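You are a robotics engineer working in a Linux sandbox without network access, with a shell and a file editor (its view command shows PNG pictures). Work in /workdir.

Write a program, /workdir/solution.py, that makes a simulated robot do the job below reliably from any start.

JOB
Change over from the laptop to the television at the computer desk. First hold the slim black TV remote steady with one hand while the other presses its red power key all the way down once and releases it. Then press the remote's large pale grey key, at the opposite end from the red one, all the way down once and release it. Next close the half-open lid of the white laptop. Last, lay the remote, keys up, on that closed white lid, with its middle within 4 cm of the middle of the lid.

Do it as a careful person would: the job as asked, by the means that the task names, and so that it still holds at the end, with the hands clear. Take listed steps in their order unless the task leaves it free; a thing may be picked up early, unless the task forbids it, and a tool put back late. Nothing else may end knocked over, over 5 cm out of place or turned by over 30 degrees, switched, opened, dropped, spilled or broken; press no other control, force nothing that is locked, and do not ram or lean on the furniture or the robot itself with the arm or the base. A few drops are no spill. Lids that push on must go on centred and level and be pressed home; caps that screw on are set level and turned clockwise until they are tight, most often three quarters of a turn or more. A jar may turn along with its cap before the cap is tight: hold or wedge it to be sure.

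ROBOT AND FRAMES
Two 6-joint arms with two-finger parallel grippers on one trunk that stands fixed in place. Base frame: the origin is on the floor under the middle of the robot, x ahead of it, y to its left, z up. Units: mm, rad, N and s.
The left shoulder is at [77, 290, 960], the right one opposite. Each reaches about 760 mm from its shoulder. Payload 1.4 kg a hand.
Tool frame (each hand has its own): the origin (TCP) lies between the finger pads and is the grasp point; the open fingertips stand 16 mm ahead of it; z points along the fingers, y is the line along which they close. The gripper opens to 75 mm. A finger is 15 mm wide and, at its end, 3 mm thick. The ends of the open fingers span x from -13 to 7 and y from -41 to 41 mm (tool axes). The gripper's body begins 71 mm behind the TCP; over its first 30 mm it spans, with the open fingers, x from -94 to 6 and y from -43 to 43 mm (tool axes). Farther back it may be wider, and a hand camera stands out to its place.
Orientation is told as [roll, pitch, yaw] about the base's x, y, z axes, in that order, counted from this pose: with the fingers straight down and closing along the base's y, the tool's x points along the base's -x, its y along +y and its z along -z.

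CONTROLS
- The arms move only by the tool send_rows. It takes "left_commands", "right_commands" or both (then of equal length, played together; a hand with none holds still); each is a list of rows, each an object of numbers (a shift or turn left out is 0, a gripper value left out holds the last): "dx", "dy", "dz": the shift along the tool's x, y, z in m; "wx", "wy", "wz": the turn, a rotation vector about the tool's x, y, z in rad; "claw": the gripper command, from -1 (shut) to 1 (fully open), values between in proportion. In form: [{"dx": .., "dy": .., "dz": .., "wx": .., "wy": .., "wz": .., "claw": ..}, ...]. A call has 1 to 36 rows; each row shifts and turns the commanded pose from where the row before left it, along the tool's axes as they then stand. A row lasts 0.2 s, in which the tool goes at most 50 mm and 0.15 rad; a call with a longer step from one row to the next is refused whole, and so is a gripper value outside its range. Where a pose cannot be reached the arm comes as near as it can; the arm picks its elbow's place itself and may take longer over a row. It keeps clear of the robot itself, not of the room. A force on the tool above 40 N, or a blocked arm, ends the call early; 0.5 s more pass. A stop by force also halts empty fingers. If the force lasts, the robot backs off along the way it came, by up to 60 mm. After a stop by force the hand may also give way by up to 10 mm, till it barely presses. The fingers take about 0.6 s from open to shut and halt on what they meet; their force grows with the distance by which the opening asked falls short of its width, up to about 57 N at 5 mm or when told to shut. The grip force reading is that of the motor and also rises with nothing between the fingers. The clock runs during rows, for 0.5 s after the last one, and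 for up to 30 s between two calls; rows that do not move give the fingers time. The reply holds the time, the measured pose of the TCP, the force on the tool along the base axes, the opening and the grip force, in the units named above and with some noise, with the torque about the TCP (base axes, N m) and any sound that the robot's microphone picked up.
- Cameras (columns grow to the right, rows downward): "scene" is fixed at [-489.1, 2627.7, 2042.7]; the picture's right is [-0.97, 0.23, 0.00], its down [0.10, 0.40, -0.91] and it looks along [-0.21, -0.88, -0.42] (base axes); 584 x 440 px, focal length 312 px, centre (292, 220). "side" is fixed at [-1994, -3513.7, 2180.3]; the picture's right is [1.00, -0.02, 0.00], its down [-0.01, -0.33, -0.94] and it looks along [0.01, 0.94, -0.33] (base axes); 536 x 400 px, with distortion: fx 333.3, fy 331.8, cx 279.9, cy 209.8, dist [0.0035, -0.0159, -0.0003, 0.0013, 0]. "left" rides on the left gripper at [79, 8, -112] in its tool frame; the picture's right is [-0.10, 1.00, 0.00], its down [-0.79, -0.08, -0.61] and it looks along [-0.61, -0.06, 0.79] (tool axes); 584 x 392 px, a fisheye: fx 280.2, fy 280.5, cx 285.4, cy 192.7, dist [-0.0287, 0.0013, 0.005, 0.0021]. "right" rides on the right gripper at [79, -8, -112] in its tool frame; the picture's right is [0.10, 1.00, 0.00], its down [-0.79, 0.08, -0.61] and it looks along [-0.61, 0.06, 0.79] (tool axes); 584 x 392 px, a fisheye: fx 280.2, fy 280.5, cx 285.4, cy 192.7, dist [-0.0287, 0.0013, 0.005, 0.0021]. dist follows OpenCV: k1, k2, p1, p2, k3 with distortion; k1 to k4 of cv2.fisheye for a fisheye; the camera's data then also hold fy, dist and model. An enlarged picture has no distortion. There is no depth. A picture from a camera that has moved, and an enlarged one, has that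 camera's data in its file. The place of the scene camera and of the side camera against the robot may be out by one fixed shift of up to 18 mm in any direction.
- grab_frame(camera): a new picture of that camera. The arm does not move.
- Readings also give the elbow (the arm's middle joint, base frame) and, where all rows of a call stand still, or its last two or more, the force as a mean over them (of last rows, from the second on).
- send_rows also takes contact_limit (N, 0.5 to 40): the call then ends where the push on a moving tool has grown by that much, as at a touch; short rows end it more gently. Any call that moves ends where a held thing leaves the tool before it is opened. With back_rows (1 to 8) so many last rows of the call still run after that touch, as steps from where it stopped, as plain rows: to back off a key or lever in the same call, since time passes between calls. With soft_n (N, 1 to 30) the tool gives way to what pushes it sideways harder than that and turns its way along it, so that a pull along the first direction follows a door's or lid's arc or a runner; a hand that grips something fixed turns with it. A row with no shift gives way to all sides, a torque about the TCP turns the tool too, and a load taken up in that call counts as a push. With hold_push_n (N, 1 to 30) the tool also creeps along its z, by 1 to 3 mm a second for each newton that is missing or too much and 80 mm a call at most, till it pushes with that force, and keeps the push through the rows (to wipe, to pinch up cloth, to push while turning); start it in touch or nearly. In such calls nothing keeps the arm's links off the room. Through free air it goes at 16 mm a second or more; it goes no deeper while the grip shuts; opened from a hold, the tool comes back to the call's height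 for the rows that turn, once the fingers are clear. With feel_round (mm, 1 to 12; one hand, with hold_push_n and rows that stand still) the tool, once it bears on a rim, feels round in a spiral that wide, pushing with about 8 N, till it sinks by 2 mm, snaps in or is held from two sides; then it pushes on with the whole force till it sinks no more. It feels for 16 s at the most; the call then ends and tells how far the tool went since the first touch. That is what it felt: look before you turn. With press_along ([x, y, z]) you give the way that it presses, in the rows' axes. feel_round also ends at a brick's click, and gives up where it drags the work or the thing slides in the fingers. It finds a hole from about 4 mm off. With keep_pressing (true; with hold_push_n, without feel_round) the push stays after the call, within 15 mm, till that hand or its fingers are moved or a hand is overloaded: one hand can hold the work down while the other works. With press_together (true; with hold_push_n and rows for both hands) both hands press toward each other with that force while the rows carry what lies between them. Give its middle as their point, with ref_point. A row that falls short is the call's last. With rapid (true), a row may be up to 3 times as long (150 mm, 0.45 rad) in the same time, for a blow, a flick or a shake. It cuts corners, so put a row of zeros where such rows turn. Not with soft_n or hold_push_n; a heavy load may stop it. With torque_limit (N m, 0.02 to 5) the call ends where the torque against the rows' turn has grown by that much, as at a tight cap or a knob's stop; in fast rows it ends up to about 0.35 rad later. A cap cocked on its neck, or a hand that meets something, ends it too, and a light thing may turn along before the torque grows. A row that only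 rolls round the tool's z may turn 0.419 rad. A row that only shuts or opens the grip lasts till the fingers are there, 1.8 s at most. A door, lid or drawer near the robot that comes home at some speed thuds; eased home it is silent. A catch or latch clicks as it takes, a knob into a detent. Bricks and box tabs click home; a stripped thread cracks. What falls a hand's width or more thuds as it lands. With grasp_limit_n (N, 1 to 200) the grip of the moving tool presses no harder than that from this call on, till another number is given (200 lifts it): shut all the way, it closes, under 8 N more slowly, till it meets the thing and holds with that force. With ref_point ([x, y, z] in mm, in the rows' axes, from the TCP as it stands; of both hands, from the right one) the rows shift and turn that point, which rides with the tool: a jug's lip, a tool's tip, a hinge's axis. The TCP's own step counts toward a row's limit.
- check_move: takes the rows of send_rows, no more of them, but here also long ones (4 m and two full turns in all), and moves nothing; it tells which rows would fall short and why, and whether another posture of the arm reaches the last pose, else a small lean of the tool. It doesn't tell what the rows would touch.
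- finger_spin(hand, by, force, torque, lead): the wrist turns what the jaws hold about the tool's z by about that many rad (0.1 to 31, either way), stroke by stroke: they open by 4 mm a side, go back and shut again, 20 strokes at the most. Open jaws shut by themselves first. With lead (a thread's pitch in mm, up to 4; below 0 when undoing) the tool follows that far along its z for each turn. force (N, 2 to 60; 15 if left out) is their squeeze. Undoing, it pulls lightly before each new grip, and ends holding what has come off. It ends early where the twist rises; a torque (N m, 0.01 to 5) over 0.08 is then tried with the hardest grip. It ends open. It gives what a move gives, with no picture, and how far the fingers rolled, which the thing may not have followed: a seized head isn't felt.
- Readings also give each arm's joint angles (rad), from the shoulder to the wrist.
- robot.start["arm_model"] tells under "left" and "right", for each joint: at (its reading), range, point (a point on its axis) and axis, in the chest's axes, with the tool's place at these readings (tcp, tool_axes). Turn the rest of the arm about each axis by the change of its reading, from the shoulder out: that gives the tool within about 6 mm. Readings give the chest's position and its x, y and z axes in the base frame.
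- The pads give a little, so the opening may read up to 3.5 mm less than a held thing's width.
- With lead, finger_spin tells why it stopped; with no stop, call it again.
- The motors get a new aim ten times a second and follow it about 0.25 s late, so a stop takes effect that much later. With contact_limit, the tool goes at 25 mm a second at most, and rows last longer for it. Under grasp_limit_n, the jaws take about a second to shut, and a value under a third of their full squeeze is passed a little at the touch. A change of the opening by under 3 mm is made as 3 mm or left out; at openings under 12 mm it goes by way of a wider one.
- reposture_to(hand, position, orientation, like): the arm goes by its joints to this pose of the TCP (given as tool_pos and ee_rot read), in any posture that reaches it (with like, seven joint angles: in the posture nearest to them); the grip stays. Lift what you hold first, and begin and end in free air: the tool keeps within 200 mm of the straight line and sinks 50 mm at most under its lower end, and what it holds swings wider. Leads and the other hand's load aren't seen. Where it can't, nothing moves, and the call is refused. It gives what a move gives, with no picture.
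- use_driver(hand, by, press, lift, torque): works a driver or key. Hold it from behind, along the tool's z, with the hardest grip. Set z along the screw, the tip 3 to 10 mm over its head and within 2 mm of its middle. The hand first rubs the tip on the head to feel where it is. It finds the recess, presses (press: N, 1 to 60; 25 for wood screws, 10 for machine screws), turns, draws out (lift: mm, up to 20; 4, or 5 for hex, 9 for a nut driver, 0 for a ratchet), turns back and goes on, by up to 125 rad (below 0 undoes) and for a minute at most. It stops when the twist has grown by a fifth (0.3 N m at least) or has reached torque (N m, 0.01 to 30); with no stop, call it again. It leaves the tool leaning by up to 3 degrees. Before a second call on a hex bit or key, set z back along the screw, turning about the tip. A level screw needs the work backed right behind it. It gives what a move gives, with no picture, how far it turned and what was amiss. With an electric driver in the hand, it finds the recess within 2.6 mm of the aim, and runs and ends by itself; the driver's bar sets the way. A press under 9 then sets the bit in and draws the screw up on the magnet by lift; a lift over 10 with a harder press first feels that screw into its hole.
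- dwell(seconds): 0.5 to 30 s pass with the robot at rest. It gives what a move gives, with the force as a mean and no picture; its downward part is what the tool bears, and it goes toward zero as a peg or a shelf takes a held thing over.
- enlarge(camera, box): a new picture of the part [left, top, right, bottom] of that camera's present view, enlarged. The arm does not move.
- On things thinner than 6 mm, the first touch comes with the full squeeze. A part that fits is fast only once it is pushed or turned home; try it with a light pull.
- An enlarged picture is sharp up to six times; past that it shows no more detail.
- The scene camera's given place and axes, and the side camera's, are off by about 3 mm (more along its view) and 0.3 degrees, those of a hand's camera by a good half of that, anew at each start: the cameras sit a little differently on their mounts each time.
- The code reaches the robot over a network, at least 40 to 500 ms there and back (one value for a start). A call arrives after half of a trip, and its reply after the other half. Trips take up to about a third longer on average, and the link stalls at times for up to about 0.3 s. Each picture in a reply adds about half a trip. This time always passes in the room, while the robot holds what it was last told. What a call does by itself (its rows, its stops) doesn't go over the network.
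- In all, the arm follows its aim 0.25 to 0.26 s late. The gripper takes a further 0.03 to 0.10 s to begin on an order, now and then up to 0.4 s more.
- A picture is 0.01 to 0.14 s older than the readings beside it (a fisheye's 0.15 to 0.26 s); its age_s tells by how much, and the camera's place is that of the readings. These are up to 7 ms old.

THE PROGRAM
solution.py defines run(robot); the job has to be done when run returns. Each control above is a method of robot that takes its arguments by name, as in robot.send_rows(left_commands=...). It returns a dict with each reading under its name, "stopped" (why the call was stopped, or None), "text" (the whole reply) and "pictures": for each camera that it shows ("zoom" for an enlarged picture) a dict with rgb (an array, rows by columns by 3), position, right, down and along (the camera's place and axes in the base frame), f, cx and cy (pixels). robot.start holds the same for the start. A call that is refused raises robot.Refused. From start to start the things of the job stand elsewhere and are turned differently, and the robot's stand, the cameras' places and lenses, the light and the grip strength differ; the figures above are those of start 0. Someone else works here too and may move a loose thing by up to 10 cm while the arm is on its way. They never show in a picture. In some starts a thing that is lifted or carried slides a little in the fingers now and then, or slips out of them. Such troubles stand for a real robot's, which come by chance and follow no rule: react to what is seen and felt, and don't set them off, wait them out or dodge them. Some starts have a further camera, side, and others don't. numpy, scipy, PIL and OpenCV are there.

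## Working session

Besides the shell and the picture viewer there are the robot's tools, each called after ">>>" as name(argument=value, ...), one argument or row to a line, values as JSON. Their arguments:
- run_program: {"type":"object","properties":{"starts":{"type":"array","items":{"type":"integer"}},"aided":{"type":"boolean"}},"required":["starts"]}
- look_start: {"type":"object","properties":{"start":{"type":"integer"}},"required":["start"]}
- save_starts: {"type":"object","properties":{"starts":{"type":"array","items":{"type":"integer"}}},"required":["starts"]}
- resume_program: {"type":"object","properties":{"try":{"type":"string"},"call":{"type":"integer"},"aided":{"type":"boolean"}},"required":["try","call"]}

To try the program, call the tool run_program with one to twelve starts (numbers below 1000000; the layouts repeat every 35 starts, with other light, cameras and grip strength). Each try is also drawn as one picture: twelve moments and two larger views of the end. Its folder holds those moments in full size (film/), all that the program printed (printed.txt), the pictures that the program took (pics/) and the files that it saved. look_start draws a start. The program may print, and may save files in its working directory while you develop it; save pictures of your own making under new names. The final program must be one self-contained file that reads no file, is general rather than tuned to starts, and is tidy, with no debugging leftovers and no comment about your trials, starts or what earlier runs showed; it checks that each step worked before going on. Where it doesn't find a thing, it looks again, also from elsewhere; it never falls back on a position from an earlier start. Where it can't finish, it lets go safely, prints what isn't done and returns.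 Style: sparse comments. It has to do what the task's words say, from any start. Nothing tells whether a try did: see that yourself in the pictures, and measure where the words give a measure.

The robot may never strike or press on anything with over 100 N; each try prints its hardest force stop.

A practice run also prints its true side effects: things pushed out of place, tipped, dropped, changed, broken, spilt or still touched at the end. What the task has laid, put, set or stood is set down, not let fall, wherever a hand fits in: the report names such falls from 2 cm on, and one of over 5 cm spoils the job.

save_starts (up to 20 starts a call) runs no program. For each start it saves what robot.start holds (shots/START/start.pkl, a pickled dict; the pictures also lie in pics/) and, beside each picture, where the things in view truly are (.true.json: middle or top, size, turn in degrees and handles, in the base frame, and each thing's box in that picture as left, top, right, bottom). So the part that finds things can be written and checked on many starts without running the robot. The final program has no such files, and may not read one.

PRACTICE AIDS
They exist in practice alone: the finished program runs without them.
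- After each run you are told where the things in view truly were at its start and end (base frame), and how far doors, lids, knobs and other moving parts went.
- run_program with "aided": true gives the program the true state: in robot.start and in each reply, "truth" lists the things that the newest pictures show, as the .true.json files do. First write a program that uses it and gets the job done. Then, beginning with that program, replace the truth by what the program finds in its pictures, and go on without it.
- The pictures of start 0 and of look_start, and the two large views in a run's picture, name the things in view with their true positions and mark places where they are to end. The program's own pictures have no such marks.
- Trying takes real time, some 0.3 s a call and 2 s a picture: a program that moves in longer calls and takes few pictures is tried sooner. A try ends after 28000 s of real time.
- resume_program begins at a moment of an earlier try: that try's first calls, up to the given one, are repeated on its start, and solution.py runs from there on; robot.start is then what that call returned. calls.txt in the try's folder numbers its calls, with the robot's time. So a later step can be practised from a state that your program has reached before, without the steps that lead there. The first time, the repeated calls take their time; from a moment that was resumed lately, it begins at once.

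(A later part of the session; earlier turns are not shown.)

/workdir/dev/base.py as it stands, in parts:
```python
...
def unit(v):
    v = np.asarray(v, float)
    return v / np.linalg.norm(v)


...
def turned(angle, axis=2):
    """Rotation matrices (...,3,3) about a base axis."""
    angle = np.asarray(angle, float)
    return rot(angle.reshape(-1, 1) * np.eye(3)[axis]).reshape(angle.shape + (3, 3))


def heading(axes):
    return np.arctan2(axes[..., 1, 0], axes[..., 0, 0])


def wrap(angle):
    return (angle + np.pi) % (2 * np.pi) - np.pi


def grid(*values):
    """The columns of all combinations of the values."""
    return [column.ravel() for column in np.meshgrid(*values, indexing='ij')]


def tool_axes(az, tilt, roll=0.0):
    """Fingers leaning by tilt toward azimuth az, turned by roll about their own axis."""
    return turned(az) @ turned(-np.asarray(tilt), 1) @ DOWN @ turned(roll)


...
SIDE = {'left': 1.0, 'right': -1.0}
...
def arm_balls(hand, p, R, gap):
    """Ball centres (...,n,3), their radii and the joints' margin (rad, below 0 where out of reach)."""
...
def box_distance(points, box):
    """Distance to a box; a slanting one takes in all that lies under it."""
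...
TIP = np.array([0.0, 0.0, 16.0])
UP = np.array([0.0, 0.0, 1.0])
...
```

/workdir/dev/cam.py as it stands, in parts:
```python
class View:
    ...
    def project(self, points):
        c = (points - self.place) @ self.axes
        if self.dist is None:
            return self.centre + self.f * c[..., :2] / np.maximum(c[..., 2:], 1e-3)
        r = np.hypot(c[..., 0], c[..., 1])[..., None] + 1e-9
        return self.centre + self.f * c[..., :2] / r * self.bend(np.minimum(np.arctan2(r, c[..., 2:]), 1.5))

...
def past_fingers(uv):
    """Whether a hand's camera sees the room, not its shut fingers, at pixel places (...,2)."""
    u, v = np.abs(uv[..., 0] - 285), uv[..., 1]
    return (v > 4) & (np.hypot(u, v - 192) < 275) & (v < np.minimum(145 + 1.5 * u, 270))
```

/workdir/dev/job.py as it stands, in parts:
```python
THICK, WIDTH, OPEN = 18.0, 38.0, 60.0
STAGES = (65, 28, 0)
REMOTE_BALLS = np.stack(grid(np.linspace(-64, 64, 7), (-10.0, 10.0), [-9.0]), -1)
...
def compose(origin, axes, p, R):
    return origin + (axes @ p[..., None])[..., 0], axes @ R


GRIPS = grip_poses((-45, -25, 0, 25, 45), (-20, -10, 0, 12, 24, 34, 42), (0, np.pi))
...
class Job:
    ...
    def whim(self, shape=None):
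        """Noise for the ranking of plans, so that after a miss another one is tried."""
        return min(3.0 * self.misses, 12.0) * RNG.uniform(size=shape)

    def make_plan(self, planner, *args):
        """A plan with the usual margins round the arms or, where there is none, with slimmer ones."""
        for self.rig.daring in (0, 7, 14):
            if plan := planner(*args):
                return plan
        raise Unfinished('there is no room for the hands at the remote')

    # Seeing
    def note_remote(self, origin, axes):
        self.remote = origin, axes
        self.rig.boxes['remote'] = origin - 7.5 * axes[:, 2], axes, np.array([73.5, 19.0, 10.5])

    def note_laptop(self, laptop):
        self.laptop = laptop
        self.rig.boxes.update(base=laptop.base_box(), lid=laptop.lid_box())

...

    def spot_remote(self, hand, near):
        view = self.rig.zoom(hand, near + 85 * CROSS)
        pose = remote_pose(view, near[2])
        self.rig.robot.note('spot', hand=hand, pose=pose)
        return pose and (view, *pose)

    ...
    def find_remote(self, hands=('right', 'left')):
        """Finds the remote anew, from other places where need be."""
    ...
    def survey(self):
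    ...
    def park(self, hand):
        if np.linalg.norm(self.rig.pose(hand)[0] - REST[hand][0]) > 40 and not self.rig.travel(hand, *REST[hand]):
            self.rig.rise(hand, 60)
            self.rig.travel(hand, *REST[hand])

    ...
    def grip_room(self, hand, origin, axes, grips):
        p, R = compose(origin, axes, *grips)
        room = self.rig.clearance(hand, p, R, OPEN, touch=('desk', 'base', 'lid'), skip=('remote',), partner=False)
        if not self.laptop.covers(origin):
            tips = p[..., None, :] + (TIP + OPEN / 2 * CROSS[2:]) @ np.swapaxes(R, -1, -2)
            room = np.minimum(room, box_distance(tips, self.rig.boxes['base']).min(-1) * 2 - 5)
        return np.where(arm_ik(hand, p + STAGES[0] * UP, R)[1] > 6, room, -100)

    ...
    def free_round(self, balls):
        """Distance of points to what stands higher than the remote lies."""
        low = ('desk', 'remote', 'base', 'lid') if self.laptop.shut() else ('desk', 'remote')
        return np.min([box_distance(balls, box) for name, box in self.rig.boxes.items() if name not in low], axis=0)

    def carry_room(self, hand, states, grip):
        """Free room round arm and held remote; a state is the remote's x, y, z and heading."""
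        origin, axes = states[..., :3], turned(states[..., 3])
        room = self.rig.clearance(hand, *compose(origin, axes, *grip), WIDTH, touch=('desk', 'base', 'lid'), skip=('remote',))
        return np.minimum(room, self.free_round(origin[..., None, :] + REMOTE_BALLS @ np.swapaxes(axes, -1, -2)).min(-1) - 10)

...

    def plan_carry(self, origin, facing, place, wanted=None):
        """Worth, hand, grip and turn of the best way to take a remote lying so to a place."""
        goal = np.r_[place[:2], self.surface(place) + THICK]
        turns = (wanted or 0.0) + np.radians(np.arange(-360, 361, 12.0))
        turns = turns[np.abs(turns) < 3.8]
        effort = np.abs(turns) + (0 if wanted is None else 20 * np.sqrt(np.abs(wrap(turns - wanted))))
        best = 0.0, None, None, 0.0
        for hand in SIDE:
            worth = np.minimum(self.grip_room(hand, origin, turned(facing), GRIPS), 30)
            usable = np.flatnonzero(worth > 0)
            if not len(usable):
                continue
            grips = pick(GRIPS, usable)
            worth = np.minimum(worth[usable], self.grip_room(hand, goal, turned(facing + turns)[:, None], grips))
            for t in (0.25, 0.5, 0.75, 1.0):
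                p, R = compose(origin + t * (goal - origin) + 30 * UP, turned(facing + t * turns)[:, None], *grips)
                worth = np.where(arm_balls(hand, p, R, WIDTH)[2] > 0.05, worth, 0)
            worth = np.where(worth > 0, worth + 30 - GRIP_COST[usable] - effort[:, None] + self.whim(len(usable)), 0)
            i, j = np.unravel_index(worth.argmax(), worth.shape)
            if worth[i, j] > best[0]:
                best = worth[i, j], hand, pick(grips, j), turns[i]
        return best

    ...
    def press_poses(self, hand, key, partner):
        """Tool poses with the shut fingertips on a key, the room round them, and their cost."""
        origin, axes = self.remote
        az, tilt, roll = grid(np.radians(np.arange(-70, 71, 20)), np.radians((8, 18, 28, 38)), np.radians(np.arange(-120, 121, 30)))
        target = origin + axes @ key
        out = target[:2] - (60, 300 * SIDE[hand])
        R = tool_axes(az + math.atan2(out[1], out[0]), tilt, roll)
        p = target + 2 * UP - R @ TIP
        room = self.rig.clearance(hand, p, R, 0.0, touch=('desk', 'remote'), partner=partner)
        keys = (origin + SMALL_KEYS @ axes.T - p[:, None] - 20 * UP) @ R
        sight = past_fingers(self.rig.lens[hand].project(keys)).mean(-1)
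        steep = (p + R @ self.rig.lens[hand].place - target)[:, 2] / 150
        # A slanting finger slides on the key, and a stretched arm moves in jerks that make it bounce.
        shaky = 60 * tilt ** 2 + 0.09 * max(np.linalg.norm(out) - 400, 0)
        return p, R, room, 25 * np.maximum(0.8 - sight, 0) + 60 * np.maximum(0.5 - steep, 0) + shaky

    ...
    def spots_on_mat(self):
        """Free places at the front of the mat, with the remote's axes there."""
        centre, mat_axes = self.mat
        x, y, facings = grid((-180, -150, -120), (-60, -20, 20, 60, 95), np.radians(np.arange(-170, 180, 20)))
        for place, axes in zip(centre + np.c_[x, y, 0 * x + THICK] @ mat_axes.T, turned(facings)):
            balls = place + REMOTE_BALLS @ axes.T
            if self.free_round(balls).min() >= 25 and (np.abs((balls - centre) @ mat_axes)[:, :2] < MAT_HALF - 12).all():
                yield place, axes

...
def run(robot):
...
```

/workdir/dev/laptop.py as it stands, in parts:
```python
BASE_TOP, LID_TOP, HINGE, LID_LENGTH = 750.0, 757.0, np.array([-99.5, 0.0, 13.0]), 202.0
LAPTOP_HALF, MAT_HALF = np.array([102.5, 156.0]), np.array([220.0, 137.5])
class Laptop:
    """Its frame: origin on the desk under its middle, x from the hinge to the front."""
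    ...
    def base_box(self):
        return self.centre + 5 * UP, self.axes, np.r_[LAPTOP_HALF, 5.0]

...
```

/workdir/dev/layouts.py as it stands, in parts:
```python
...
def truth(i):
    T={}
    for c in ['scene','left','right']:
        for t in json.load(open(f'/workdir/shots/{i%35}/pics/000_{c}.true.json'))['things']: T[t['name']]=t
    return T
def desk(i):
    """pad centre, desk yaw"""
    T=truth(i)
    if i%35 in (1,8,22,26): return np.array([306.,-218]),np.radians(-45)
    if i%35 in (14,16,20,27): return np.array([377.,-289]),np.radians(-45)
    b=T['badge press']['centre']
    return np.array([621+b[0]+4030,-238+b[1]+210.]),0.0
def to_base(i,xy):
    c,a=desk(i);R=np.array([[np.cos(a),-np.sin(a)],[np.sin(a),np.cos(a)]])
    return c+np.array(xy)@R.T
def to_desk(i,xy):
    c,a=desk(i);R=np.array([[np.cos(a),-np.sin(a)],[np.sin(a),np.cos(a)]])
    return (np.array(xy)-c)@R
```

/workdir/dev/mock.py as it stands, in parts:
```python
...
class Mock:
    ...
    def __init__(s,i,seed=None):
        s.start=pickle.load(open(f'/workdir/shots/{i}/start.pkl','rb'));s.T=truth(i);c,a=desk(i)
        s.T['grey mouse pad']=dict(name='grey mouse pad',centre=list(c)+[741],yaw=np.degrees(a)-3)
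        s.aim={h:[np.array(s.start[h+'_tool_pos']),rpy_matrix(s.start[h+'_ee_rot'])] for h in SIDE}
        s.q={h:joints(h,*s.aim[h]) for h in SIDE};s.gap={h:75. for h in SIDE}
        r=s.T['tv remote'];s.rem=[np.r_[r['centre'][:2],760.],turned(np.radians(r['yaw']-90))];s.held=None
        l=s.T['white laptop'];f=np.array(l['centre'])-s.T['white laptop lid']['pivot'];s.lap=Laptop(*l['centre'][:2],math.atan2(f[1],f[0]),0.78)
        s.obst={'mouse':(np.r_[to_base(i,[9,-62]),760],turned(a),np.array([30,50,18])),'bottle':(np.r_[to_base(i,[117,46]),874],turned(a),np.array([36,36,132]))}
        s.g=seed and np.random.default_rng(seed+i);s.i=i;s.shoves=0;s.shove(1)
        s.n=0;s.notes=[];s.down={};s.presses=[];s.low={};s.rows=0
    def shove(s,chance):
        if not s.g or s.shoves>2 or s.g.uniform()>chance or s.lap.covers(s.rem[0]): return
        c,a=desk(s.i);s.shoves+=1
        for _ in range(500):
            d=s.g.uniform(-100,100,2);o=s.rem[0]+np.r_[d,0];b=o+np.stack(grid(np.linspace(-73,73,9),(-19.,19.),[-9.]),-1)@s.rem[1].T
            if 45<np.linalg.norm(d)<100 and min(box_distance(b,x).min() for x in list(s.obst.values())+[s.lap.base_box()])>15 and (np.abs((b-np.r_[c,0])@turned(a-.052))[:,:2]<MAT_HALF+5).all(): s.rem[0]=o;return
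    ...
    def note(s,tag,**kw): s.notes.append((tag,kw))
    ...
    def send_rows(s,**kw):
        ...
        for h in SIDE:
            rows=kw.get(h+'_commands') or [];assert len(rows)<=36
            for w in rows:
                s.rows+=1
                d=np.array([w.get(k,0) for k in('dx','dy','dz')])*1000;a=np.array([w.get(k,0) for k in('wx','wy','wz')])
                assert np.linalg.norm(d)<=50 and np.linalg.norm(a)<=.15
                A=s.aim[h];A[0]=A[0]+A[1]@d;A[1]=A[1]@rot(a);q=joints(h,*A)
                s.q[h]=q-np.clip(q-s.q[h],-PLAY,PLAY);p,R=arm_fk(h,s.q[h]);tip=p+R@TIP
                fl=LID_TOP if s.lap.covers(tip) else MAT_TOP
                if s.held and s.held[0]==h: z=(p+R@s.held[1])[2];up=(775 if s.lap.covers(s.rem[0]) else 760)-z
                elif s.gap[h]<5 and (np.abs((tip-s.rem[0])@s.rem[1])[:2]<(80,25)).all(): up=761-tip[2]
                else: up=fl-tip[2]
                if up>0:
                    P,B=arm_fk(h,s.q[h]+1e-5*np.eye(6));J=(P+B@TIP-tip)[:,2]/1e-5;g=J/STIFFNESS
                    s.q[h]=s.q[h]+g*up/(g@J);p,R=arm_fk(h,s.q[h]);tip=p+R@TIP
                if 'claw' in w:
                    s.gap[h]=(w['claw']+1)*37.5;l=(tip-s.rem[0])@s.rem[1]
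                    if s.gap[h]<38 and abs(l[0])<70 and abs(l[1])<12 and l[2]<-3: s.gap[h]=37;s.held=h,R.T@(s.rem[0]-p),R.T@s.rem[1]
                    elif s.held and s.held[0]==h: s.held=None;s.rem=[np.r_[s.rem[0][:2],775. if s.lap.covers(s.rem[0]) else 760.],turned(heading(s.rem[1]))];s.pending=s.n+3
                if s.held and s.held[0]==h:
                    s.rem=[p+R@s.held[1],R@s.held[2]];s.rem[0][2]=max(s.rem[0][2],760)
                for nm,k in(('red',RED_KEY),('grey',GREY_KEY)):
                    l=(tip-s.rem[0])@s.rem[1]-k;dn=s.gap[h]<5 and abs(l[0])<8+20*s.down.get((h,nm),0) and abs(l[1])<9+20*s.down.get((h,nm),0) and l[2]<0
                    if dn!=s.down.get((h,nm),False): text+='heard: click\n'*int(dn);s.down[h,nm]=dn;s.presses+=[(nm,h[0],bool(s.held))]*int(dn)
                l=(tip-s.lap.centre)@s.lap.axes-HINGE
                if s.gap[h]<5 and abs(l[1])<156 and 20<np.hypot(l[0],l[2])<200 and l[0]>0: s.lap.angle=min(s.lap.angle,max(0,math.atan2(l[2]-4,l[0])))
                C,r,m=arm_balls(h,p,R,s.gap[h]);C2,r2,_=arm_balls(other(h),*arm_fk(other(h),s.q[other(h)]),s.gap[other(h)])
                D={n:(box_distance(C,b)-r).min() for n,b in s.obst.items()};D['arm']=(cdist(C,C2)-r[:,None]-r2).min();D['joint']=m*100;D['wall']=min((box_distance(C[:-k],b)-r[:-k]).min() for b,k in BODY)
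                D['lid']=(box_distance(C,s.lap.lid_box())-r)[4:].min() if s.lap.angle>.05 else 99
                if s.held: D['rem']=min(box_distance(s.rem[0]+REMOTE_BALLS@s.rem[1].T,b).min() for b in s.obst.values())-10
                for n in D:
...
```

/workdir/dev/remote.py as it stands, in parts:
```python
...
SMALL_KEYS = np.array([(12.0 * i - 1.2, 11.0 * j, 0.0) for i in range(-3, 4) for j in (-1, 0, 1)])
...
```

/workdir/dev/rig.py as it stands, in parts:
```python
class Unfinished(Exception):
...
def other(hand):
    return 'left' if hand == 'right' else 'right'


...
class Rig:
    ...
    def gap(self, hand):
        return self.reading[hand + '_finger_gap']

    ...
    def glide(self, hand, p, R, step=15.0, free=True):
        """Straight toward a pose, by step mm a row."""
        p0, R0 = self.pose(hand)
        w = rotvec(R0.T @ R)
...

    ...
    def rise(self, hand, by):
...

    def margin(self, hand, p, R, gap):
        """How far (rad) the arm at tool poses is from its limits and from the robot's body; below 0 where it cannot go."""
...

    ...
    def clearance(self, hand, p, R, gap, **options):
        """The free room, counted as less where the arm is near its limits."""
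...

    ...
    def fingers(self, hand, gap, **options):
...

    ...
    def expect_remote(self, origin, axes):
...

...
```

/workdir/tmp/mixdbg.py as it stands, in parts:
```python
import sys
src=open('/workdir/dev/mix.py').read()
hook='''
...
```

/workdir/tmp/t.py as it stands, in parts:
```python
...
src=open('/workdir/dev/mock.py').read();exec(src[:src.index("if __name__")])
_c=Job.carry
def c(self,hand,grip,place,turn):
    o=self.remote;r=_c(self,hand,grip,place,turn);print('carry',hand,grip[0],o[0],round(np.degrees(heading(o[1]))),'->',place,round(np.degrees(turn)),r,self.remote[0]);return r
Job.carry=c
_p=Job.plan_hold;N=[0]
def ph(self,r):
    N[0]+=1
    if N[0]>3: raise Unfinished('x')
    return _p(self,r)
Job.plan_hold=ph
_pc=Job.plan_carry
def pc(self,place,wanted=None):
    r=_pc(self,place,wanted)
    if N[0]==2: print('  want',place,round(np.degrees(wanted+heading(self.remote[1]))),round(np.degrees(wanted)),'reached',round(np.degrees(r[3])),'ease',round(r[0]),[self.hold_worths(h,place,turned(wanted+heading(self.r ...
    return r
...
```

```bash
cd /workdir && cat > tmp/mixdbg2.py <<'E'
import sys
src=open('/workdir/dev/mix.py').read()
hook='''
_c=Job.carry
def carry(self,hand,grip,place,turn):
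    origin,axes=self.remote
    S=np.linspace(np.r_[origin[:2],776,heading(axes)],np.r_[place[:2],776,heading(axes)+turn],9)
    p,R=compose(S[:,:3],turned(S[:,3]),*grip);rig=self.rig
    print(np.round(place),round(np.degrees(turn)),grip[0],'room',self.carry_room(hand,S,grip).round(),'margin',(rig.margin(hand,p,R,WIDTH)*100).round(),'free',(self.free_round(S[:,None,:3]+REMOTE_BALLS@np.swapaxes(turned(S[:,3]),-1,-2)).min(-1)-10).round())
    C,r,_=arm_balls(hand,p,R,WIDTH)
    for n,b in rig.boxes.items(): print('     ',n,(box_distance(C,b)-r).min(-1).round())
    out=_c(self,hand,grip,place,turn);print(out)
    if self.misses>2: sys.exit()
    return out
Job.carry=carry
'''
exec(src.replace('REL=[',hook+'REL=[',1))
E
python3 tmp/mixdbg2.py 1042 | cut -c1-250
```

```text
[250. -66. 760.] 120 [ 2.8 -0.   0.6] room [ 44.  22.  -2. -34. -45. -20. -35.  12.  36.] margin [34. 31. 29. 29. 30. 32. 32. 25. 19.] free [67. 53. 41. 31. 26. 27. 30. 32. 39.]
      desk [19. 19. 19. 19. 19. 19. 19. 19. 19.]
      remote [-2. -2. -2. -2. -2. -2. -2. -2. -2.]
      back [ 64.  75.  90. 111. 137. 146. 150. 154. 154.]
      rear [174. 187. 202. 223. 248. 253. 257. 261. 264.]
      base [63. 57. 50. 49. 49. 49. 49. 49. 49.]
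      lid [ 41.  18.  -1. -13. -19. -20. -14.  12.  36.]
      mouse [ 80.  90.  96. 103. 109. 115. 121. 126. 133.]
False
[270. -89. 760.] 140 [5.5 0.  0.7] room [ 36.  15. -26. -45. -44. -45. -25.  18.  37.] margin [46. 45. 45. 45. 43. 43. 36. 28. 11.] free [67. 51. 39. 30. 27. 30. 35. 45. 43.]
      desk [19. 19. 19. 19. 19. 19. 19. 19. 19.]
      remote [-2. -2. -2. -2. -2. -2. -2. -2. -2.]
      back [ 36.  62.  82. 108. 138. 146. 147. 143. 141.]
      rear [143. 160. 187. 219. 249. 254. 259. 255. 253.]
      base [58. 40. 32. 32. 32. 32. 32. 32. 40.]
      lid [ 40.  11. -10. -23. -24. -41. -16.  18.  46.]
      mouse [ 78.  89.  96. 101. 104. 107. 111. 115. 108.]
False
[250. -66. 760.] 120 [ 5.4 -0.1  0.7] room [ 36.  18. -15. -45. -45. -38. -42.  14.  39.] margin [46. 44. 42. 41. 41. 39. 34. 26. 19.] free [67. 53. 41. 31. 26. 27. 30. 32. 39.]
      desk [19. 19. 19. 19. 19. 19. 19. 19. 19.]
      remote [-2. -2. -2. -2. -2. -2. -2. -2. -2.]
      back [ 36.  61.  83. 107. 136. 145. 151. 156. 161.]
      rear [143. 162. 187. 217. 246. 254. 259. 264. 268.]
      base [58. 41. 33. 32. 32. 32. 32. 32. 32.]
      lid [ 40.  14.  -6. -20. -24. -37. -21.  14.  38.]
      mouse [ 78.  89.  97. 105. 111. 116. 122. 127. 134.]
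False
[250. -66. 760.] 120 [ 5.4 -0.1  0.7] room [ 36.  18. -15. -45. -45. -38. -42.  14.  39.] margin [46. 44. 42. 41. 41. 39. 34. 26. 19.] free [67. 53. 41. 31. 26. 27. 30. 32. 39.]
      desk [19. 19. 19. 19. 19. 19. 19. 19. 19.]
      remote [-2. -2. -2. -2. -2. -2. -2. -2. -2.]
      back [ 36.  61.  83. 107. 136. 145. 151. 156. 161.]
      rear [143. 162. 187. 217. 246. 254. 259. 264. 268.]
      base [58. 41. 33. 32. 32. 32. 32. 32. 32.]
      lid [ 40.  14.  -6. -20. -24. -37. -21.  14.  38.]
      mouse [ 78.  89.  97. 105. 111. 116. 122. 127. 134.]
False
```

```bash
cd /workdir && cat > dev/mix.py <<'E'
"""mix.py MIX n...: one shove a try; MIX=1 mixes desk, remote and laptop of different layouts."""
import sys
src=open('/workdir/dev/mock.py').read().split("if __name__=='__main__':")[0]
exec(src)
def rel(i):
    T=truth(i);c,a=desk(i);r=T['tv remote'];l=T['white laptop'];f=np.array(l['centre'])-T['white laptop lid']['pivot']
    return to_desk(i,r['centre'][:2]),np.radians(r['yaw']-90)-a,to_desk(i,l['centre'][:2]),math.atan2(f[1],f[0])-a
REL=[rel(i) for i in range(35)]
_ci=Job.close_in
def close_in(self,hand,pose,heights,gap):
    m=self.rig.robot
    if not m.held:
        m.visits+=1
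        if m.when==m.visits or m.when=='grey' and len(m.presses)==1 or m.when=='lay' and len(m.presses)==2 or m.when==2 and len(m.presses)==2:
            m.g=m.rng;o=m.rem[0].copy();m.shove(1);m.g=None;m.story='%s%s>%s@%d'%(m.when,np.round(o[:2]),np.round(m.rem[0][:2]),np.degrees(heading(m.rem[1])));m.when=None
    return _ci(self,hand,pose,heights,gap)
Job.close_in=close_in
#HOOK
for n in map(int,sys.argv[2:]):
    g=np.random.default_rng(n);i=j=k=n%35;m=Mock(i,None)
    while sys.argv[1]=='1':
        i,j,k=g.integers(35,size=3);c,a=desk(i)
        rp=to_base(i,REL[j][0]+g.normal(0,12,2));ry=REL[j][1]+a+g.normal(0,.3)
        lp=to_base(i,REL[k][2]+g.normal(0,10,2));ly=REL[k][3]+a+g.normal(0,.12)
        lap=Laptop(*lp,wrap(ly),.78);o=np.r_[rp,760.];b=o+np.stack(grid(np.linspace(-73,73,9),(-19.,19.),[-9.]),-1)@turned(ry).T
        m=Mock(i,None)
        if min(box_distance(b,x).min() for x in list(m.obst.values())+[lap.base_box()])<15: continue
        if np.linalg.norm(lp-(60,300))>600 or max(np.linalg.norm(rp-(60,300)),np.linalg.norm(rp-(60,-300)))>725 or rp[0]<280: continue
        m.rem=[o,turned(ry)];m.lap=lap
        break
    m.rng,m.visits,m.story=g,0,'';m.when=[1,1,1,2,2,2,'lay','lay','grey'][g.integers(9)]
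    if sys.argv[1]=='1' and n%2==0: m.when=None
    RNG=np.random.default_rng(n)
    t=time.time();run(m);N=lambda tag:[k for n_,k in m.notes if n_==tag]
    print(n,(int(i),int(j),int(k)),m.story,'off',round(np.linalg.norm((m.rem[0]-m.lap.centre)[:2])),''.join('%s/%s%d '%(p[0][0],p[1],p[2]) for p in m.presses),'plan',' '.join('%d%s%d%d'%(k['score'],k['plan'][0][0],bool(k['plan'][2]),k['plan'][3]) if k['plan'] else 'NONE' for k in N('plan')),'pr',*['%d@%d/%d'%(k['room'],round(k['tilt']),k['reach']) for k in N('press')],
          'lid',[(k['hand'][0],round(k['worth'])) for k in N('lid')],'lay',[((k['hand'] or '-')[0],round(max(k['worth'],-999)),k['short']) for k in N('lay')],' '.join('%s%d'%(k[0],v) for k,v in m.low.items()),m.n,flush=True)
E
cat > dev/mixrep.py <<'E'
import re,sys
n=0;prev=''
for l in open(sys.argv[1]):
    m=re.search(r'off (\d+) (.*) ?plan (.*) pr(.*) lid (.*) lay (.*\]) (.*)',l)
    if not m: prev+=l;continue
    n+=1;low=dict((t[0],int(t[1:])) for t in m[7].split()[:-1])
    if prev or int(m[1])>22 or m[2].count('/')!=2 or min(low.get(k,99) for k in 'mbalr')<8 or int(m[7].split()[-1])>190 or m[5].count('(')>1: print(l.strip()[:260],'|',prev[-60:].strip())
    prev=''
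print(n)
E
export OMP_NUM_THREADS=1; (python3 dev/mix.py 0 $(seq 2000 2069) > tmp/x0.txt 2>&1 & python3 dev/mix.py 0 $(seq 2070 2139) > tmp/x1.txt 2>&1; wait); cat tmp/x0.txt tmp/x1.txt > tmp/xall.txt; python3 dev/mixrep.py tmp/xall.txt
```

```text
Still running in the background as job /tmp/bash_jobs.1000/0e3e0ec921ba (pid 9936).
```

```bash
cat /tmp/bash_jobs.1000/0e3e0ec921ba/stdout; cd /workdir; python3 - <<'E'
import re,numpy as np
T=[];
for l in open('/workdir/tmp/xall.txt'):
    m=re.search(r' pr (\d+)@(\d+)/(\d+)',l)
    if m: T.append([int(x) for x in m.groups()])
T=np.array(T);print(np.unique(np.round(T[:,1],-1),return_counts=True),np.percentile(T[:,2],(50,75,90,100)))
E
```

```text
2003 (8, 8, 8) lay[273. -86.]>[ 214. -138.]@90 off 392 r/r1 g/l0  plan 88r10 99l01 pr 33@8/264 46@8/392 lid [('l', 33)] lay [('l', 60, 0), ('-', 0, 70), ('-', 0, 70), ('-', 0, 70)] m38 b54 a31 j7 w23 l19 r48 91 | on the lid (there is no room for the hands at the remote).
2004 (9, 9, 9) lay[ 541. -101.]>[624. -68.]@-90 off 265 r/l1 g/r0  plan 68l10 77r01 pr 36@18/587 35@8/500 lid [('l', 31)] lay [('l', 40, 0), ('-', 0, 70), ('-', 0, 70), ('-', 0, 70)] m91 b159 a37 j3 w131 l18 r33 85 | on the lid (there is no room for the hands at the remote).
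2007 (12, 12, 12) 2[ 543. -158.]>[ 587. -238.]@-77 off 371  plan 42r10 62r01 NONE NONE NONE pr lid [] lay [] m67 b97 a134 j3 w133 l32 r57 29 | on the lid (there is no room for the hands at the remote).
2013 (18, 18, 18) 2[ 526. -170.]>[ 594. -160.]@130 off 3 r/r1 g/r0  plan 69r10 80l01 74r10 82l01 pr 39@18/500 39@8/450 lid [('l', 31)] lay [('r', 55, 0)] m46 b82 a38 j1 w115 l5 r31 124 | 
2021 (26, 26, 26) lay[272. -88.]>[222. -91.]@90 off 378 r/r1 g/l0  plan 88r10 99l01 pr 32@8/261 47@8/394 lid [('l', 32)] lay [('l', 60, 0), ('-', 0, 70), ('-', 0, 70), ('-', 0, 70)] m36 b45 a30 j7 w21 l18 r49 89 | on the lid (there is no room for the hands at the remote).
2039 (9, 9, 9) lay[ 541. -101.]>[608. -38.]@-90 off 234 r/l1 g/r0  plan 68l10 77r01 pr 36@18/587 35@8/500 lid [('l', 31)] lay [('l', 40, 0), ('-', 0, 70), ('-', 0, 70), ('-', 0, 70)] m91 b159 a37 j3 w131 l18 r33 85 | on the lid (there is no room for the hands at the remote).
2040 (10, 10, 10) 2[ 493. -146.]>[ 590. -132.]@90 off 340  plan 86r10 95l01 NONE NONE NONE pr lid [] lay [] m71 b123 a226 j2 w117 l54 r100 31 | on the lid (there is no room for the hands at the remote).
2042 (12, 12, 12) lay[ 543. -158.]>[ 629. -204.]@-77 off 335 r/l1 g/r0  plan 42r10 62r01 pr 32@28/613 34@8/501 lid [('l', 29)] lay [('l', 41, 0), ('-', 0, 70), ('-', 0, 70), ('-', 0, 70)] m67 b97 a32 j2 w116 l26 r57 83 | on the lid (there is no room for the hands at the remote).
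2056 (26, 26, 26) 2[272. -88.]>[ 204. -125.]@90 off 413  plan 88r10 99l01 NONE NONE NONE pr lid [] lay [] m39 b69 a98 j9 w38 l92 r49 31 | on the lid (there is no room for the hands at the remote).
2072 (7, 7, 7) lay[ 492. -148.]>[ 588. -143.]@89 off 367 r/r1 g/r0  plan 84r10 93l01 pr 31@8/440 46@8/478 lid [('l', 28)] lay [('l', 52, 0), ('-', 0, 70), ('-', 0, 70), ('-', 0, 70)] m57 b113 a33 j2 w126 l16 r44 85 | on the lid (there is no room for the hands at the remote).
2077 (12, 12, 12) grey[ 543. -158.]>[ 616. -180.]@-77 off 311 r/l1 g/r0  plan 42r10 62r01 pr 32@28/613 34@8/501 46@18/566 lid [('l', 29)] lay [('-', 0, 70), ('-', 0, 70), ('-', 0, 70)] m64 b97 a32 j4 w116 l26 r57 81 | on the lid (there is no room for the hands at the remote).
2087 (22, 22, 22) lay[273. -86.]>[ 212. -154.]@90 off 364 r/r1 g/l0  plan 88r10 99l01 pr 33@8/264 47@8/393 lid [('l', 34)] lay [('l', 60, 0), ('-', 0, 70), ('-', 0, 70), ('-', 0, 70)] m32 b49 a31 j7 w21 l28 r38 92 | on the lid (there is no room for the hands at the remote).
2108 (8, 8, 8) grey[273. -86.]>[ 222. -153.]@90 off 397 r/r1 g/r0  plan 88r10 99l01 pr 33@8/264 46@8/392 32@8/258 lid [('l', 33)] lay [('-', 0, 70), ('-', 0, 70), ('-', 0, 70)] m38 b49 a31 j7 w18 l19 r49 89 | on the lid (there is no room for the hands at the remote).
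2109 (9, 9, 9) 2[ 541. -101.]>[ 628. -145.]@-90 off 342  plan 68l10 77r01 NONE NONE NONE pr lid [] lay [] m91 b159 a218 j4 w131 l24 r33 30 | on the lid (there is no room for the hands at the remote).
2112 (12, 12, 12) 2[ 543. -158.]>[ 636. -123.]@-77 off 254  plan 42r10 62r01 NONE NONE NONE pr lid [] lay [] m67 b97 a134 j3 w133 l32 r57 29 | on the lid (there is no room for the hands at the remote).
2122 (22, 22, 22) 1[ 301. -145.]>[ 203. -150.]@-45 off 2 r/r1 g/l0  plan 88r10 84r10 97l01 pr 31@8/278 47@8/388 lid [('l', 34)] lay [('l', 59, 0)] m5 b36 a44 j9 w11 l29 r26 106 | 
2136 (1, 1, 1) grey[273. -84.]>[ 211. -137.]@90 off 372 r/r1 g/r0  plan 88r10 99l01 pr 33@8/264 47@8/391 31@8/264 lid [('l', 33)] lay [('-', 0, 70), ('-', 0, 70), ('-', 0, 70)] m17 b37 a31 j3 w17 l16 r37 88 | on the lid (there is no room for the hands at the remote).
140
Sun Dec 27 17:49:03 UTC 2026
(array([10, 20, 30]), array([120,  13,   2])) [385.  440.5 500.  613. ]
```

```bash
cd /workdir && python3 - <<'E'
p='/workdir/dev/job.py';s=open(p).read()
s=s.replace('''        """A plan with the usual margins round the arms or, where there is none, with slimmer ones."""
        for self.rig.daring in (0, 7, 14):
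            if plan := planner(*args):
                return plan
        raise Unfinished('there is no room for the hands at the remote')
''','''        """A plan with the usual margins round the arms, else with slimmer ones, else after sliding the remote."""
        for _ in range(6):
            for self.rig.daring in (0, 7, 14):
                if plan := planner(*args):
                    return plan
            self.rig.daring = 0
            if not self.slide_remote():
                break
        raise Unfinished('there is no room for the hands at the remote')
''')
s=s.replace('''    def plan_carry(self, origin, facing, place, wanted=None):
''','''    def sight_cost(self, hand, p, R):
        """How badly the hand's camera sees the remote's keys from a little over tool poses, past the shut fingers."""
        origin, axes = self.remote
        keys = (origin + SMALL_KEYS @ axes.T - p[:, None] - 20 * UP) @ R
        return 25 * np.maximum(0.8 - past_fingers(self.rig.lens[hand].project(keys)).mean(-1), 0)

    def plan_slide(self):
        """Hand, tool pose in the remote's frame and shift for a push on a long side that brings it within a hand's grip."""
        origin, axes = self.remote[0], turned(heading(self.remote[1]))
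        along, beside, az, tilt, roll = grid((-30, 0, 30), (34, 42, 50), np.radians(np.arange(0, 360, 30)),
                                             np.radians((10, 20, 30, 40)), np.radians(np.arange(-180, 180, 45)))
        R = tool_axes(az, tilt, roll)
        best, plan = 0.0, None
        for side, far in itertools.product((-1, 1), (40, 70, 100)):
            shift = -side * far * axes[:, 1]
            balls = origin + np.linspace(0.5, 1, 3)[:, None, None] * shift + REMOTE_BALLS @ axes.T
            if self.free_round(balls).min() < 20 or not self.on_mat(origin + shift, 30):
                continue
            ease = min(max(self.grip_room(hand, origin + shift, axes, GRIPS).max() for hand in SIDE), 30)
            p = origin + np.c_[along, side * beside, 0 * along - 12] @ axes.T - R @ TIP
            stroke = shift - side * (beside[:, None] - 26) * axes[:, 1]
            for hand in SIDE if ease > 0 else ():
                room = np.min([self.rig.clearance(hand, p + step, R, 0.0, touch=('desk',), skip=('remote',), partner=False)
                               for step in (0, STAGES[0] * UP, stroke)], axis=0)
                centres, radii, _ = arm_balls(hand, p, R, 0.0)
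                usable = (room > 6) & ((box_distance(centres, self.rig.boxes['remote']) - radii).min(-1) > 5)
                cost = self.sight_cost(hand, p, R) + 15 * tilt + 0.15 * np.abs(along) + 0.05 * far + self.whim(len(p))
                worth = usable * (60 + ease + np.minimum(room, 25) - cost)
                i = worth.argmax()
                if worth[i] > best:
                    best, plan = worth[i], (hand, (axes.T @ (p[i] - origin), axes.T @ R[i]), stroke[i], shift)
        self.rig.robot.note('slide', worth=best, plan=plan)
        return plan

    def slide_remote(self):
        """Pushes the remote along with the shut fingertips and finds it again; False where there is no room for that."""
        rig, plan = self.rig, self.plan_slide()
        if not plan:
            return False
        hand, pose, stroke, shift = plan
        self.park(other(hand))
        rig.fingers(hand, 0)
        if self.close_in(hand, pose, STAGES, 0.0):
            p, R = rig.pose(hand)
            rig.glide(hand, p + stroke, R, step=5.0, free=False)
            rig.glide(hand, p + stroke - 12 * unit(stroke), R, step=5.0, free=False)
            self.note_remote(self.remote[0] + shift, self.remote[1])
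            rig.expect_remote(*self.remote)
        else:
            self.misses += 1
        rig.rise(hand, 60)
        self.find_remote((hand, other(hand)))
        return True

    def plan_carry(self, origin, facing, place, wanted=None):
''')
s=s.replace('''        keys = (origin + SMALL_KEYS @ axes.T - p[:, None] - 20 * UP) @ R
        sight = past_fingers(self.rig.lens[hand].project(keys)).mean(-1)
        steep =''','''        steep =''')
s=s.replace("return p, R, room, 25 * np.maximum(0.8 - sight, 0) + 60","return p, R, room, self.sight_cost(hand, p, R) + 60")
s=s.replace('''    def spot_remote(self, hand, near):
''','''    def on_mat(self, places, margin):
        return (np.abs((places - self.mat[0]) @ self.mat[1])[..., :2] < MAT_HALF - margin).all()

    def spot_remote(self, hand, near):
''')
s=s.replace("if self.free_round(balls).min() >= 25 and (np.abs((balls - centre) @ mat_axes)[:, :2] < MAT_HALF - 12).all():","if self.free_round(balls).min() >= 25 and self.on_mat(balls, 12):")
s=s.replace('''            for t in (0.25, 0.5, 0.75, 1.0):
                p, R = compose(origin + t * (goal - origin) + 30 * UP, turned(facing + t * turns)[:, None], *grips)
                worth = np.where(arm_balls(hand, p, R, WIDTH)[2] > 0.05, worth, 0)
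''','''            for t in (0.25, 0.5, 0.75, 1.0):
                p, R = compose(origin + t * (goal - origin) + 30 * UP, turned(facing + t * turns)[:, None], *grips)
                worth = np.where(arm_balls(hand, p, R, WIDTH)[2] > 0.05, worth, 0)
''')
open(p,'w').write(s)
p='/workdir/dev/mock.py';s=open(p).read()
s=s.replace('''                fl=LID_TOP if''','''                l=(tip-s.rem[0])@s.rem[1]
                if not s.held and s.gap[h]<5 and abs(l[0])<74 and abs(l[1])<25.5 and -22<l[2]<-5:
                    d=25.5-abs(l[1]);s.rem=[s.rem[0]-np.sign(l[1])*d*s.rem[1][:,1]*1900/(1900+l[0]**2),turned(-np.sign(l[1])*d*l[0]/(1900+l[0]**2))@s.rem[1]]
                    s.low['rem']=min(s.low.get('rem',999),round(min(box_distance(s.rem[0]+REMOTE_BALLS@s.rem[1].T,b).min() for b in s.obst.values())-10))
                fl=LID_TOP if''').replace("(80,25)).all(): up=761","(80,24)).all() and l[2]>-5: up=761").replace("abs(l[1])<9+20*s.down.get((h,nm),0) and l[2]<0","abs(l[1])<9+20*s.down.get((h,nm),0) and -9<l[2]<0")
open(p,'w').write(s)
p='/workdir/dev/mix.py';s=open(p).read()
s=s.replace("'pr',*[","'sl',*['%d%s%d'%(k['worth'],k['plan'][0][0],np.linalg.norm(k['plan'][3])) if k['plan'] else 'NONE' for k in N('slide')],'pr',*[")
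open(p,'w').write(s)
E
export OMP_NUM_THREADS=1; time (python3 dev/mix.py 0 2003 2004 2007 2021 2039 2040 2042 2056 > tmp/x0.txt 2>&1 & python3 dev/mix.py 0 2072 2077 2087 2108 2109 2112 2136 > tmp/x1.txt 2>&1; wait); cat tmp/x0.txt tmp/x1.txt | cut -c1-280
```

```text
2003 (8, 8, 8) lay[263. -86.]>[ 204. -138.]@107 off 1 r/r1 g/l0  plan 88r10 99l01 sl pr 33@8/264 46@8/392 lid [('l', 33)] lay [('l', 60, 0), ('-', 0, 70), ('r', 28, 70), ('l', 62, 0)] m0 b30 a31 j6 w7 l19 r36 129
The red key bounced: it clicked 2 times.
Not done: lay the remote on the lid (there is no room for the hands at the remote).
2004 (9, 9, 9) lay[ 541. -101.]>[624. -68.]@-90 off 265 r/l1 r/l1 g/r0  plan 68l10 77r01 sl NONE pr 36@18/587 35@8/500 38@18/585 lid [('l', 31)] lay [('-', 0, 70), ('-', 0, 70), ('-', 0, 70)] m67 b146 a37 j4 w131 l18 r33 83
The red key bounced: it clicked 2 times.
2007 (12, 12, 12) 2[ 543. -158.]>[ 587. -238.]@-77 off 2 r/r1 r/r1 g/r0  plan 42r10 62r01 NONE NONE NONE 54r10 71l01 sl 107r40 107r40 pr 45@28/553 36@8/511 lid [('l', 29)] lay [('-', 0, 70), ('-', 0, 70), ('-', 0, 70), ('l', 49, 0)] m44 b97 a44 j3 w133 l26 r57 136
2021 (26, 26, 26) lay[279. -88.]>[230. -91.]@76 off 2 r/r1 g/l0  plan 88r10 99l01 sl pr 32@8/261 47@8/394 lid [('l', 32)] lay [('l', 59, 0), ('l', 49, 0)] m36 b45 a30 j9 w20 l18 r49 107
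The red key bounced: it clicked 2 times.
2039 (9, 9, 9) lay[ 541. -101.]>[608. -38.]@-90 off 3 r/l1 r/l1 g/r0  plan 68l10 77r01 sl 93l39 pr 36@18/587 35@8/500 46@18/580 lid [('l', 31)] lay [('-', 0, 70), ('-', 0, 70), ('-', 0, 70), ('l', 53, 0)] m84 b140 a37 j4 w131 l18 r33 109
2040 (10, 10, 10) 2[ 493. -146.]>[ 590. -132.]@90 off 2 r/r1 g/r0  plan 86r10 95l01 NONE NONE NONE 86l11 sl 98r40 pr 33@8/439 47@8/476 lid [('l', 32)] lay [('r', 49, 40), ('l', 60, 0)] m38 b90 a26 j2 w117 l15 r40 135
2042 (12, 12, 12) lay[ 551. -157.]>[ 552. -203.]@-63 off 10 r/l1 g/r0  plan 42r10 62r01 sl pr 32@28/613 34@8/501 lid [('l', 29)] lay [('l', 52, 0), ('r', 49, 12)] m67 b97 a30 j4 w116 l25 r57 105
Not done: press the red key, press the grey key, close the lid, lay the remote on the lid (there is no room for the hands at the remote).
2056 (26, 26, 26) 2[272. -88.]>[ 204. -125.]@90 off 413  plan 88r10 99l01 NONE NONE NONE sl NONE pr lid [] lay [] m39 b69 a98 j9 w38 l92 r49 31
Not done: lay the remote on the lid (there is no room for the hands at the remote).
2072 (7, 7, 7) lay[ 501. -148.]>[ 597. -143.]@75 off 67 r/r1 g/r0  plan 84r10 93l01 sl NONE pr 31@8/440 46@8/478 lid [('l', 28)] lay [('r', 49, 40), ('r', 32, 70), ('r', 46, 70), ('-', 0, 70), ('-', 0, 70), ('-', 0, 70)] m20 b109 a33 j1 w126 l16 r33 119
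2077 (12, 12, 12) grey[ 543. -158.]>[ 616. -180.]@-77 off 11 r/l1 g/r0  plan 42r10 62r01 sl 105r40 107r40 pr 32@28/613 34@8/501 46@18/566 lid [('l', 29)] lay [('-', 0, 70), ('-', 0, 70), ('-', 0, 70), ('-', 0, 70), ('-', 0, 70), ('-', 0, 70), ('r', 48, 12)] m46 b97 a30 j4 w116 l2
2087 (22, 22, 22) lay[281. -86.]>[ 231. -158.]@76 off 1 r/r1 g/l0  plan 88r10 99l01 sl pr 33@8/264 47@8/393 lid [('l', 34)] lay [('l', 60, 0), ('l', 51, 0)] m32 b49 a31 j7 w19 l28 r23 110
Not done: lay the remote on the lid (there is no room for the hands at the remote).
2108 (8, 8, 8) grey[273. -86.]>[ 222. -153.]@90 off 397 r/r1 g/r0  plan 88r10 99l01 sl NONE pr 33@8/264 46@8/392 32@8/258 lid [('l', 33)] lay [('-', 0, 70), ('-', 0, 70), ('-', 0, 70)] m38 b49 a31 j7 w18 l19 r49 89
2109 (9, 9, 9) 2[ 541. -101.]>[ 628. -145.]@-90 off 3 r/l1 g/r0  plan 68l10 77r01 NONE NONE NONE 70r11 sl 85r70 pr 32@18/566 41@8/519 lid [('l', 31)] lay [('l', 53, 0)] m19 b101 a43 j3 w131 l17 r33 115
The red key bounced: it clicked 2 times.
2112 (12, 12, 12) 2[ 543. -158.]>[ 636. -123.]@-77 off 3 r/l1 r/l1 g/r0  plan 42r10 62r01 NONE NONE NONE 67r01 sl 86r100 pr 19@18/602 36@8/500 lid [('l', 29)] lay [('l', 52, 0)] m40 b67 a32 j1 w121 l26 r34 108
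Not done: lay the remote on the lid (there is no room for the hands at the remote).
2136 (1, 1, 1) grey[273. -84.]>[ 211. -137.]@90 off 372 r/r1 g/r0  plan 88r10 99l01 sl NONE pr 33@8/264 47@8/391 31@8/264 lid [('l', 33)] lay [('-', 0, 70), ('-', 0, 70), ('-', 0, 70)] m17 b37 a31 j3 w17 l16 r37 88
real	3m39.235s
user	6m16.367s
sys	0m0.792s
```

```bash
cd /workdir && python3 - <<'E'
p='/workdir/dev/mock.py';s=open(p).read()
s=s.replace("if not s.held and s.gap[h]<5 and abs(l[0])<74 and abs(l[1])<25.5 and -22<l[2]<-5:","s.beside[h]=s.gap[h]<5 and l[2]<-5 and (s.beside.get(h) or abs(l[1])>24)\n                if not s.held and s.beside[h] and abs(l[0])<74 and abs(l[1])<25.5:")
s=s.replace("(80,24)).all() and l[2]>-5: up=761","(80,24)).all() and not s.beside[h]: up=761").replace("and -9<l[2]<0","and l[2]<0").replace("s.n=0;s.notes=[]","s.beside={};s.n=0;s.notes=[]")
open(p,'w').write(s)
E
cat > tmp/sl.py <<'E'
exec(open('/workdir/dev/mock.py').read().split("if __name__=='__main__':")[0])
def setup(i,x,y,a,shut=True):
    m=Mock(i,None);j=Job(m);j.survey()
    if shut: j.laptop.angle=0;j.note_laptop(j.laptop)
    m.rem=[np.array([x,y,760.]),turned(np.radians(a))];j.note_remote(*m.rem);return m,j
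if __name__=='__main__':
  for case in ((9,624,-68,-90),(8,222,-153,90),(1,211,-137,90),(26,204,-125,90)):
    m,self=setup(*case);print(case)
    origin, axes = self.remote
    along, beside, az, tilt, roll = grid((-30, 0, 30), (34, 42, 50), np.radians(np.arange(0, 360, 30)),np.radians((10, 20, 30, 40)), np.radians(np.arange(-180, 180, 45)))
    R = tool_axes(az, tilt, roll)
    for side, far in itertools.product((-1, 1), (40, 70, 100)):
        shift = -side * far * axes[:, 1]
        balls = origin + np.linspace(0.5, 1, 3)[:, None, None] * shift + REMOTE_BALLS @ axes.T
        ease = [round(self.grip_room(hand, origin + shift, axes, GRIPS).max()) for hand in SIDE]
        p = origin + np.c_[along, side * beside, 0 * along - 12] @ axes.T - R @ TIP
        stroke = shift - side * (beside[:, None] - 26) * axes[:, 1];o=[]
        for hand in SIDE:
            room = np.min([self.rig.clearance(hand, p + step, R, 0.0, touch=('desk',), skip=('remote',), partner=False) for step in (0, STAGES[0] * UP, stroke)], axis=0)
            centres, radii, _ = arm_balls(hand, p, R, 0.0);d=(box_distance(centres, self.rig.boxes['remote']) - radii).min(-1)
            i=np.argmax(np.minimum(room,d));o.append((round(room[i]),round(d[i]),int(beside[i]),round(np.degrees(tilt[i])),round(room.max())))
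        print('  ',shift.round()[:2],'free',round(self.free_round(balls).min()),self.on_mat(origin+shift,30),ease,o)
E
python3 tmp/sl.py
```

```text
(9, 624, -68, -90)
   [40.  0.] free 18 True [-100, -100] [(30, 27, 50, 40, 39), (42, 28, 50, 40, 51)]
   [70.  0.] free -11 True [-100, -100] [(13, 18, 42, 40, 13), (30, 28, 50, 40, 39)]
   [100.   0.] free -11 True [-100, -100] [(-100, 9, 34, 10, -100), (28, 27, 50, 40, 28)]
   [-40.  -0.] free 78 True [-100, 28] [(11, -4, 42, 40, 21), (13, 10, 50, 40, 40)]
   [-70.  -0.] free 93 True [21, 56] [(11, -4, 42, 40, 21), (13, 10, 50, 40, 40)]
   [-100.   -0.] free 108 False [41, 72] [(11, -4, 42, 40, 21), (13, 10, 50, 40, 40)]
(8, 222, -153, 90)
   [-40.   0.] free 38 True [-100, -100] [(35, 26, 50, 20, 51), (33, 27, 50, 30, 50)]
   [-70.   0.] free 49 True [-100, -100] [(18, 19, 42, 30, 18), (20, 20, 42, 40, 20)]
   [-100.    0.] free 59 True [-100, -100] [(-100, -1, 34, 10, -100), (-100, -1, 34, 10, -100)]
   [40. -0.] free -4 True [58, 58] [(11, 3, 50, 40, 31), (11, 4, 50, 30, 32)]
   [70. -0.] free -6 True [68, 70] [(11, 3, 50, 40, 29), (11, 4, 50, 30, 31)]
   [100.  -0.] free -6 True [59, 56] [(16, -1, 42, 20, 29), (11, 4, 50, 30, 30)]
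(1, 211, -137, 90)
   [-40.   0.] free 57 True [-100, -100] [(26, 27, 50, 40, 40), (39, 28, 50, 40, 42)]
   [-70.   0.] free 68 True [-100, -100] [(-16, 12, 34, 40, -16), (-15, 12, 34, 40, -15)]
   [-100.    0.] free 78 False [-100, -100] [(-100, -1, 34, 10, -100), (-100, -1, 34, 10, -100)]
   [40. -0.] free 15 True [44, 44] [(12, -2, 34, 10, 18), (12, -2, 34, 10, 18)]
   [70. -0.] free 6 True [72, 70] [(12, -2, 34, 10, 18), (12, -2, 34, 10, 18)]
   [100.  -0.] free 4 True [72, 70] [(4, -4, 34, 20, 17), (12, -2, 34, 10, 18)]
(26, 204, -125, 90)
   [-40.   0.] free 71 True [-100, -100] [(34, 27, 50, 40, 34), (31, 28, 50, 40, 35)]
   [-70.   0.] free 81 True [-100, -100] [(-51, 12, 34, 40, -51), (-48, 12, 34, 40, -48)]
   [-100.    0.] free 92 False [-100, -100] [(-100, -1, 34, 10, -100), (-100, -1, 34, 10, -100)]
   [40. -0.] free 28 True [35, 35] [(-5, -6, 34, 40, -2), (-5, -6, 34, 40, -1)]
   [70. -0.] free 17 True [72, 70] [(-5, -6, 34, 40, -2), (-5, -6, 34, 40, -1)]
   [100.  -0.] free 18 True [72, 70] [(-5, -6, 34, 40, -2), (-5, -6, 34, 40, -1)]
```

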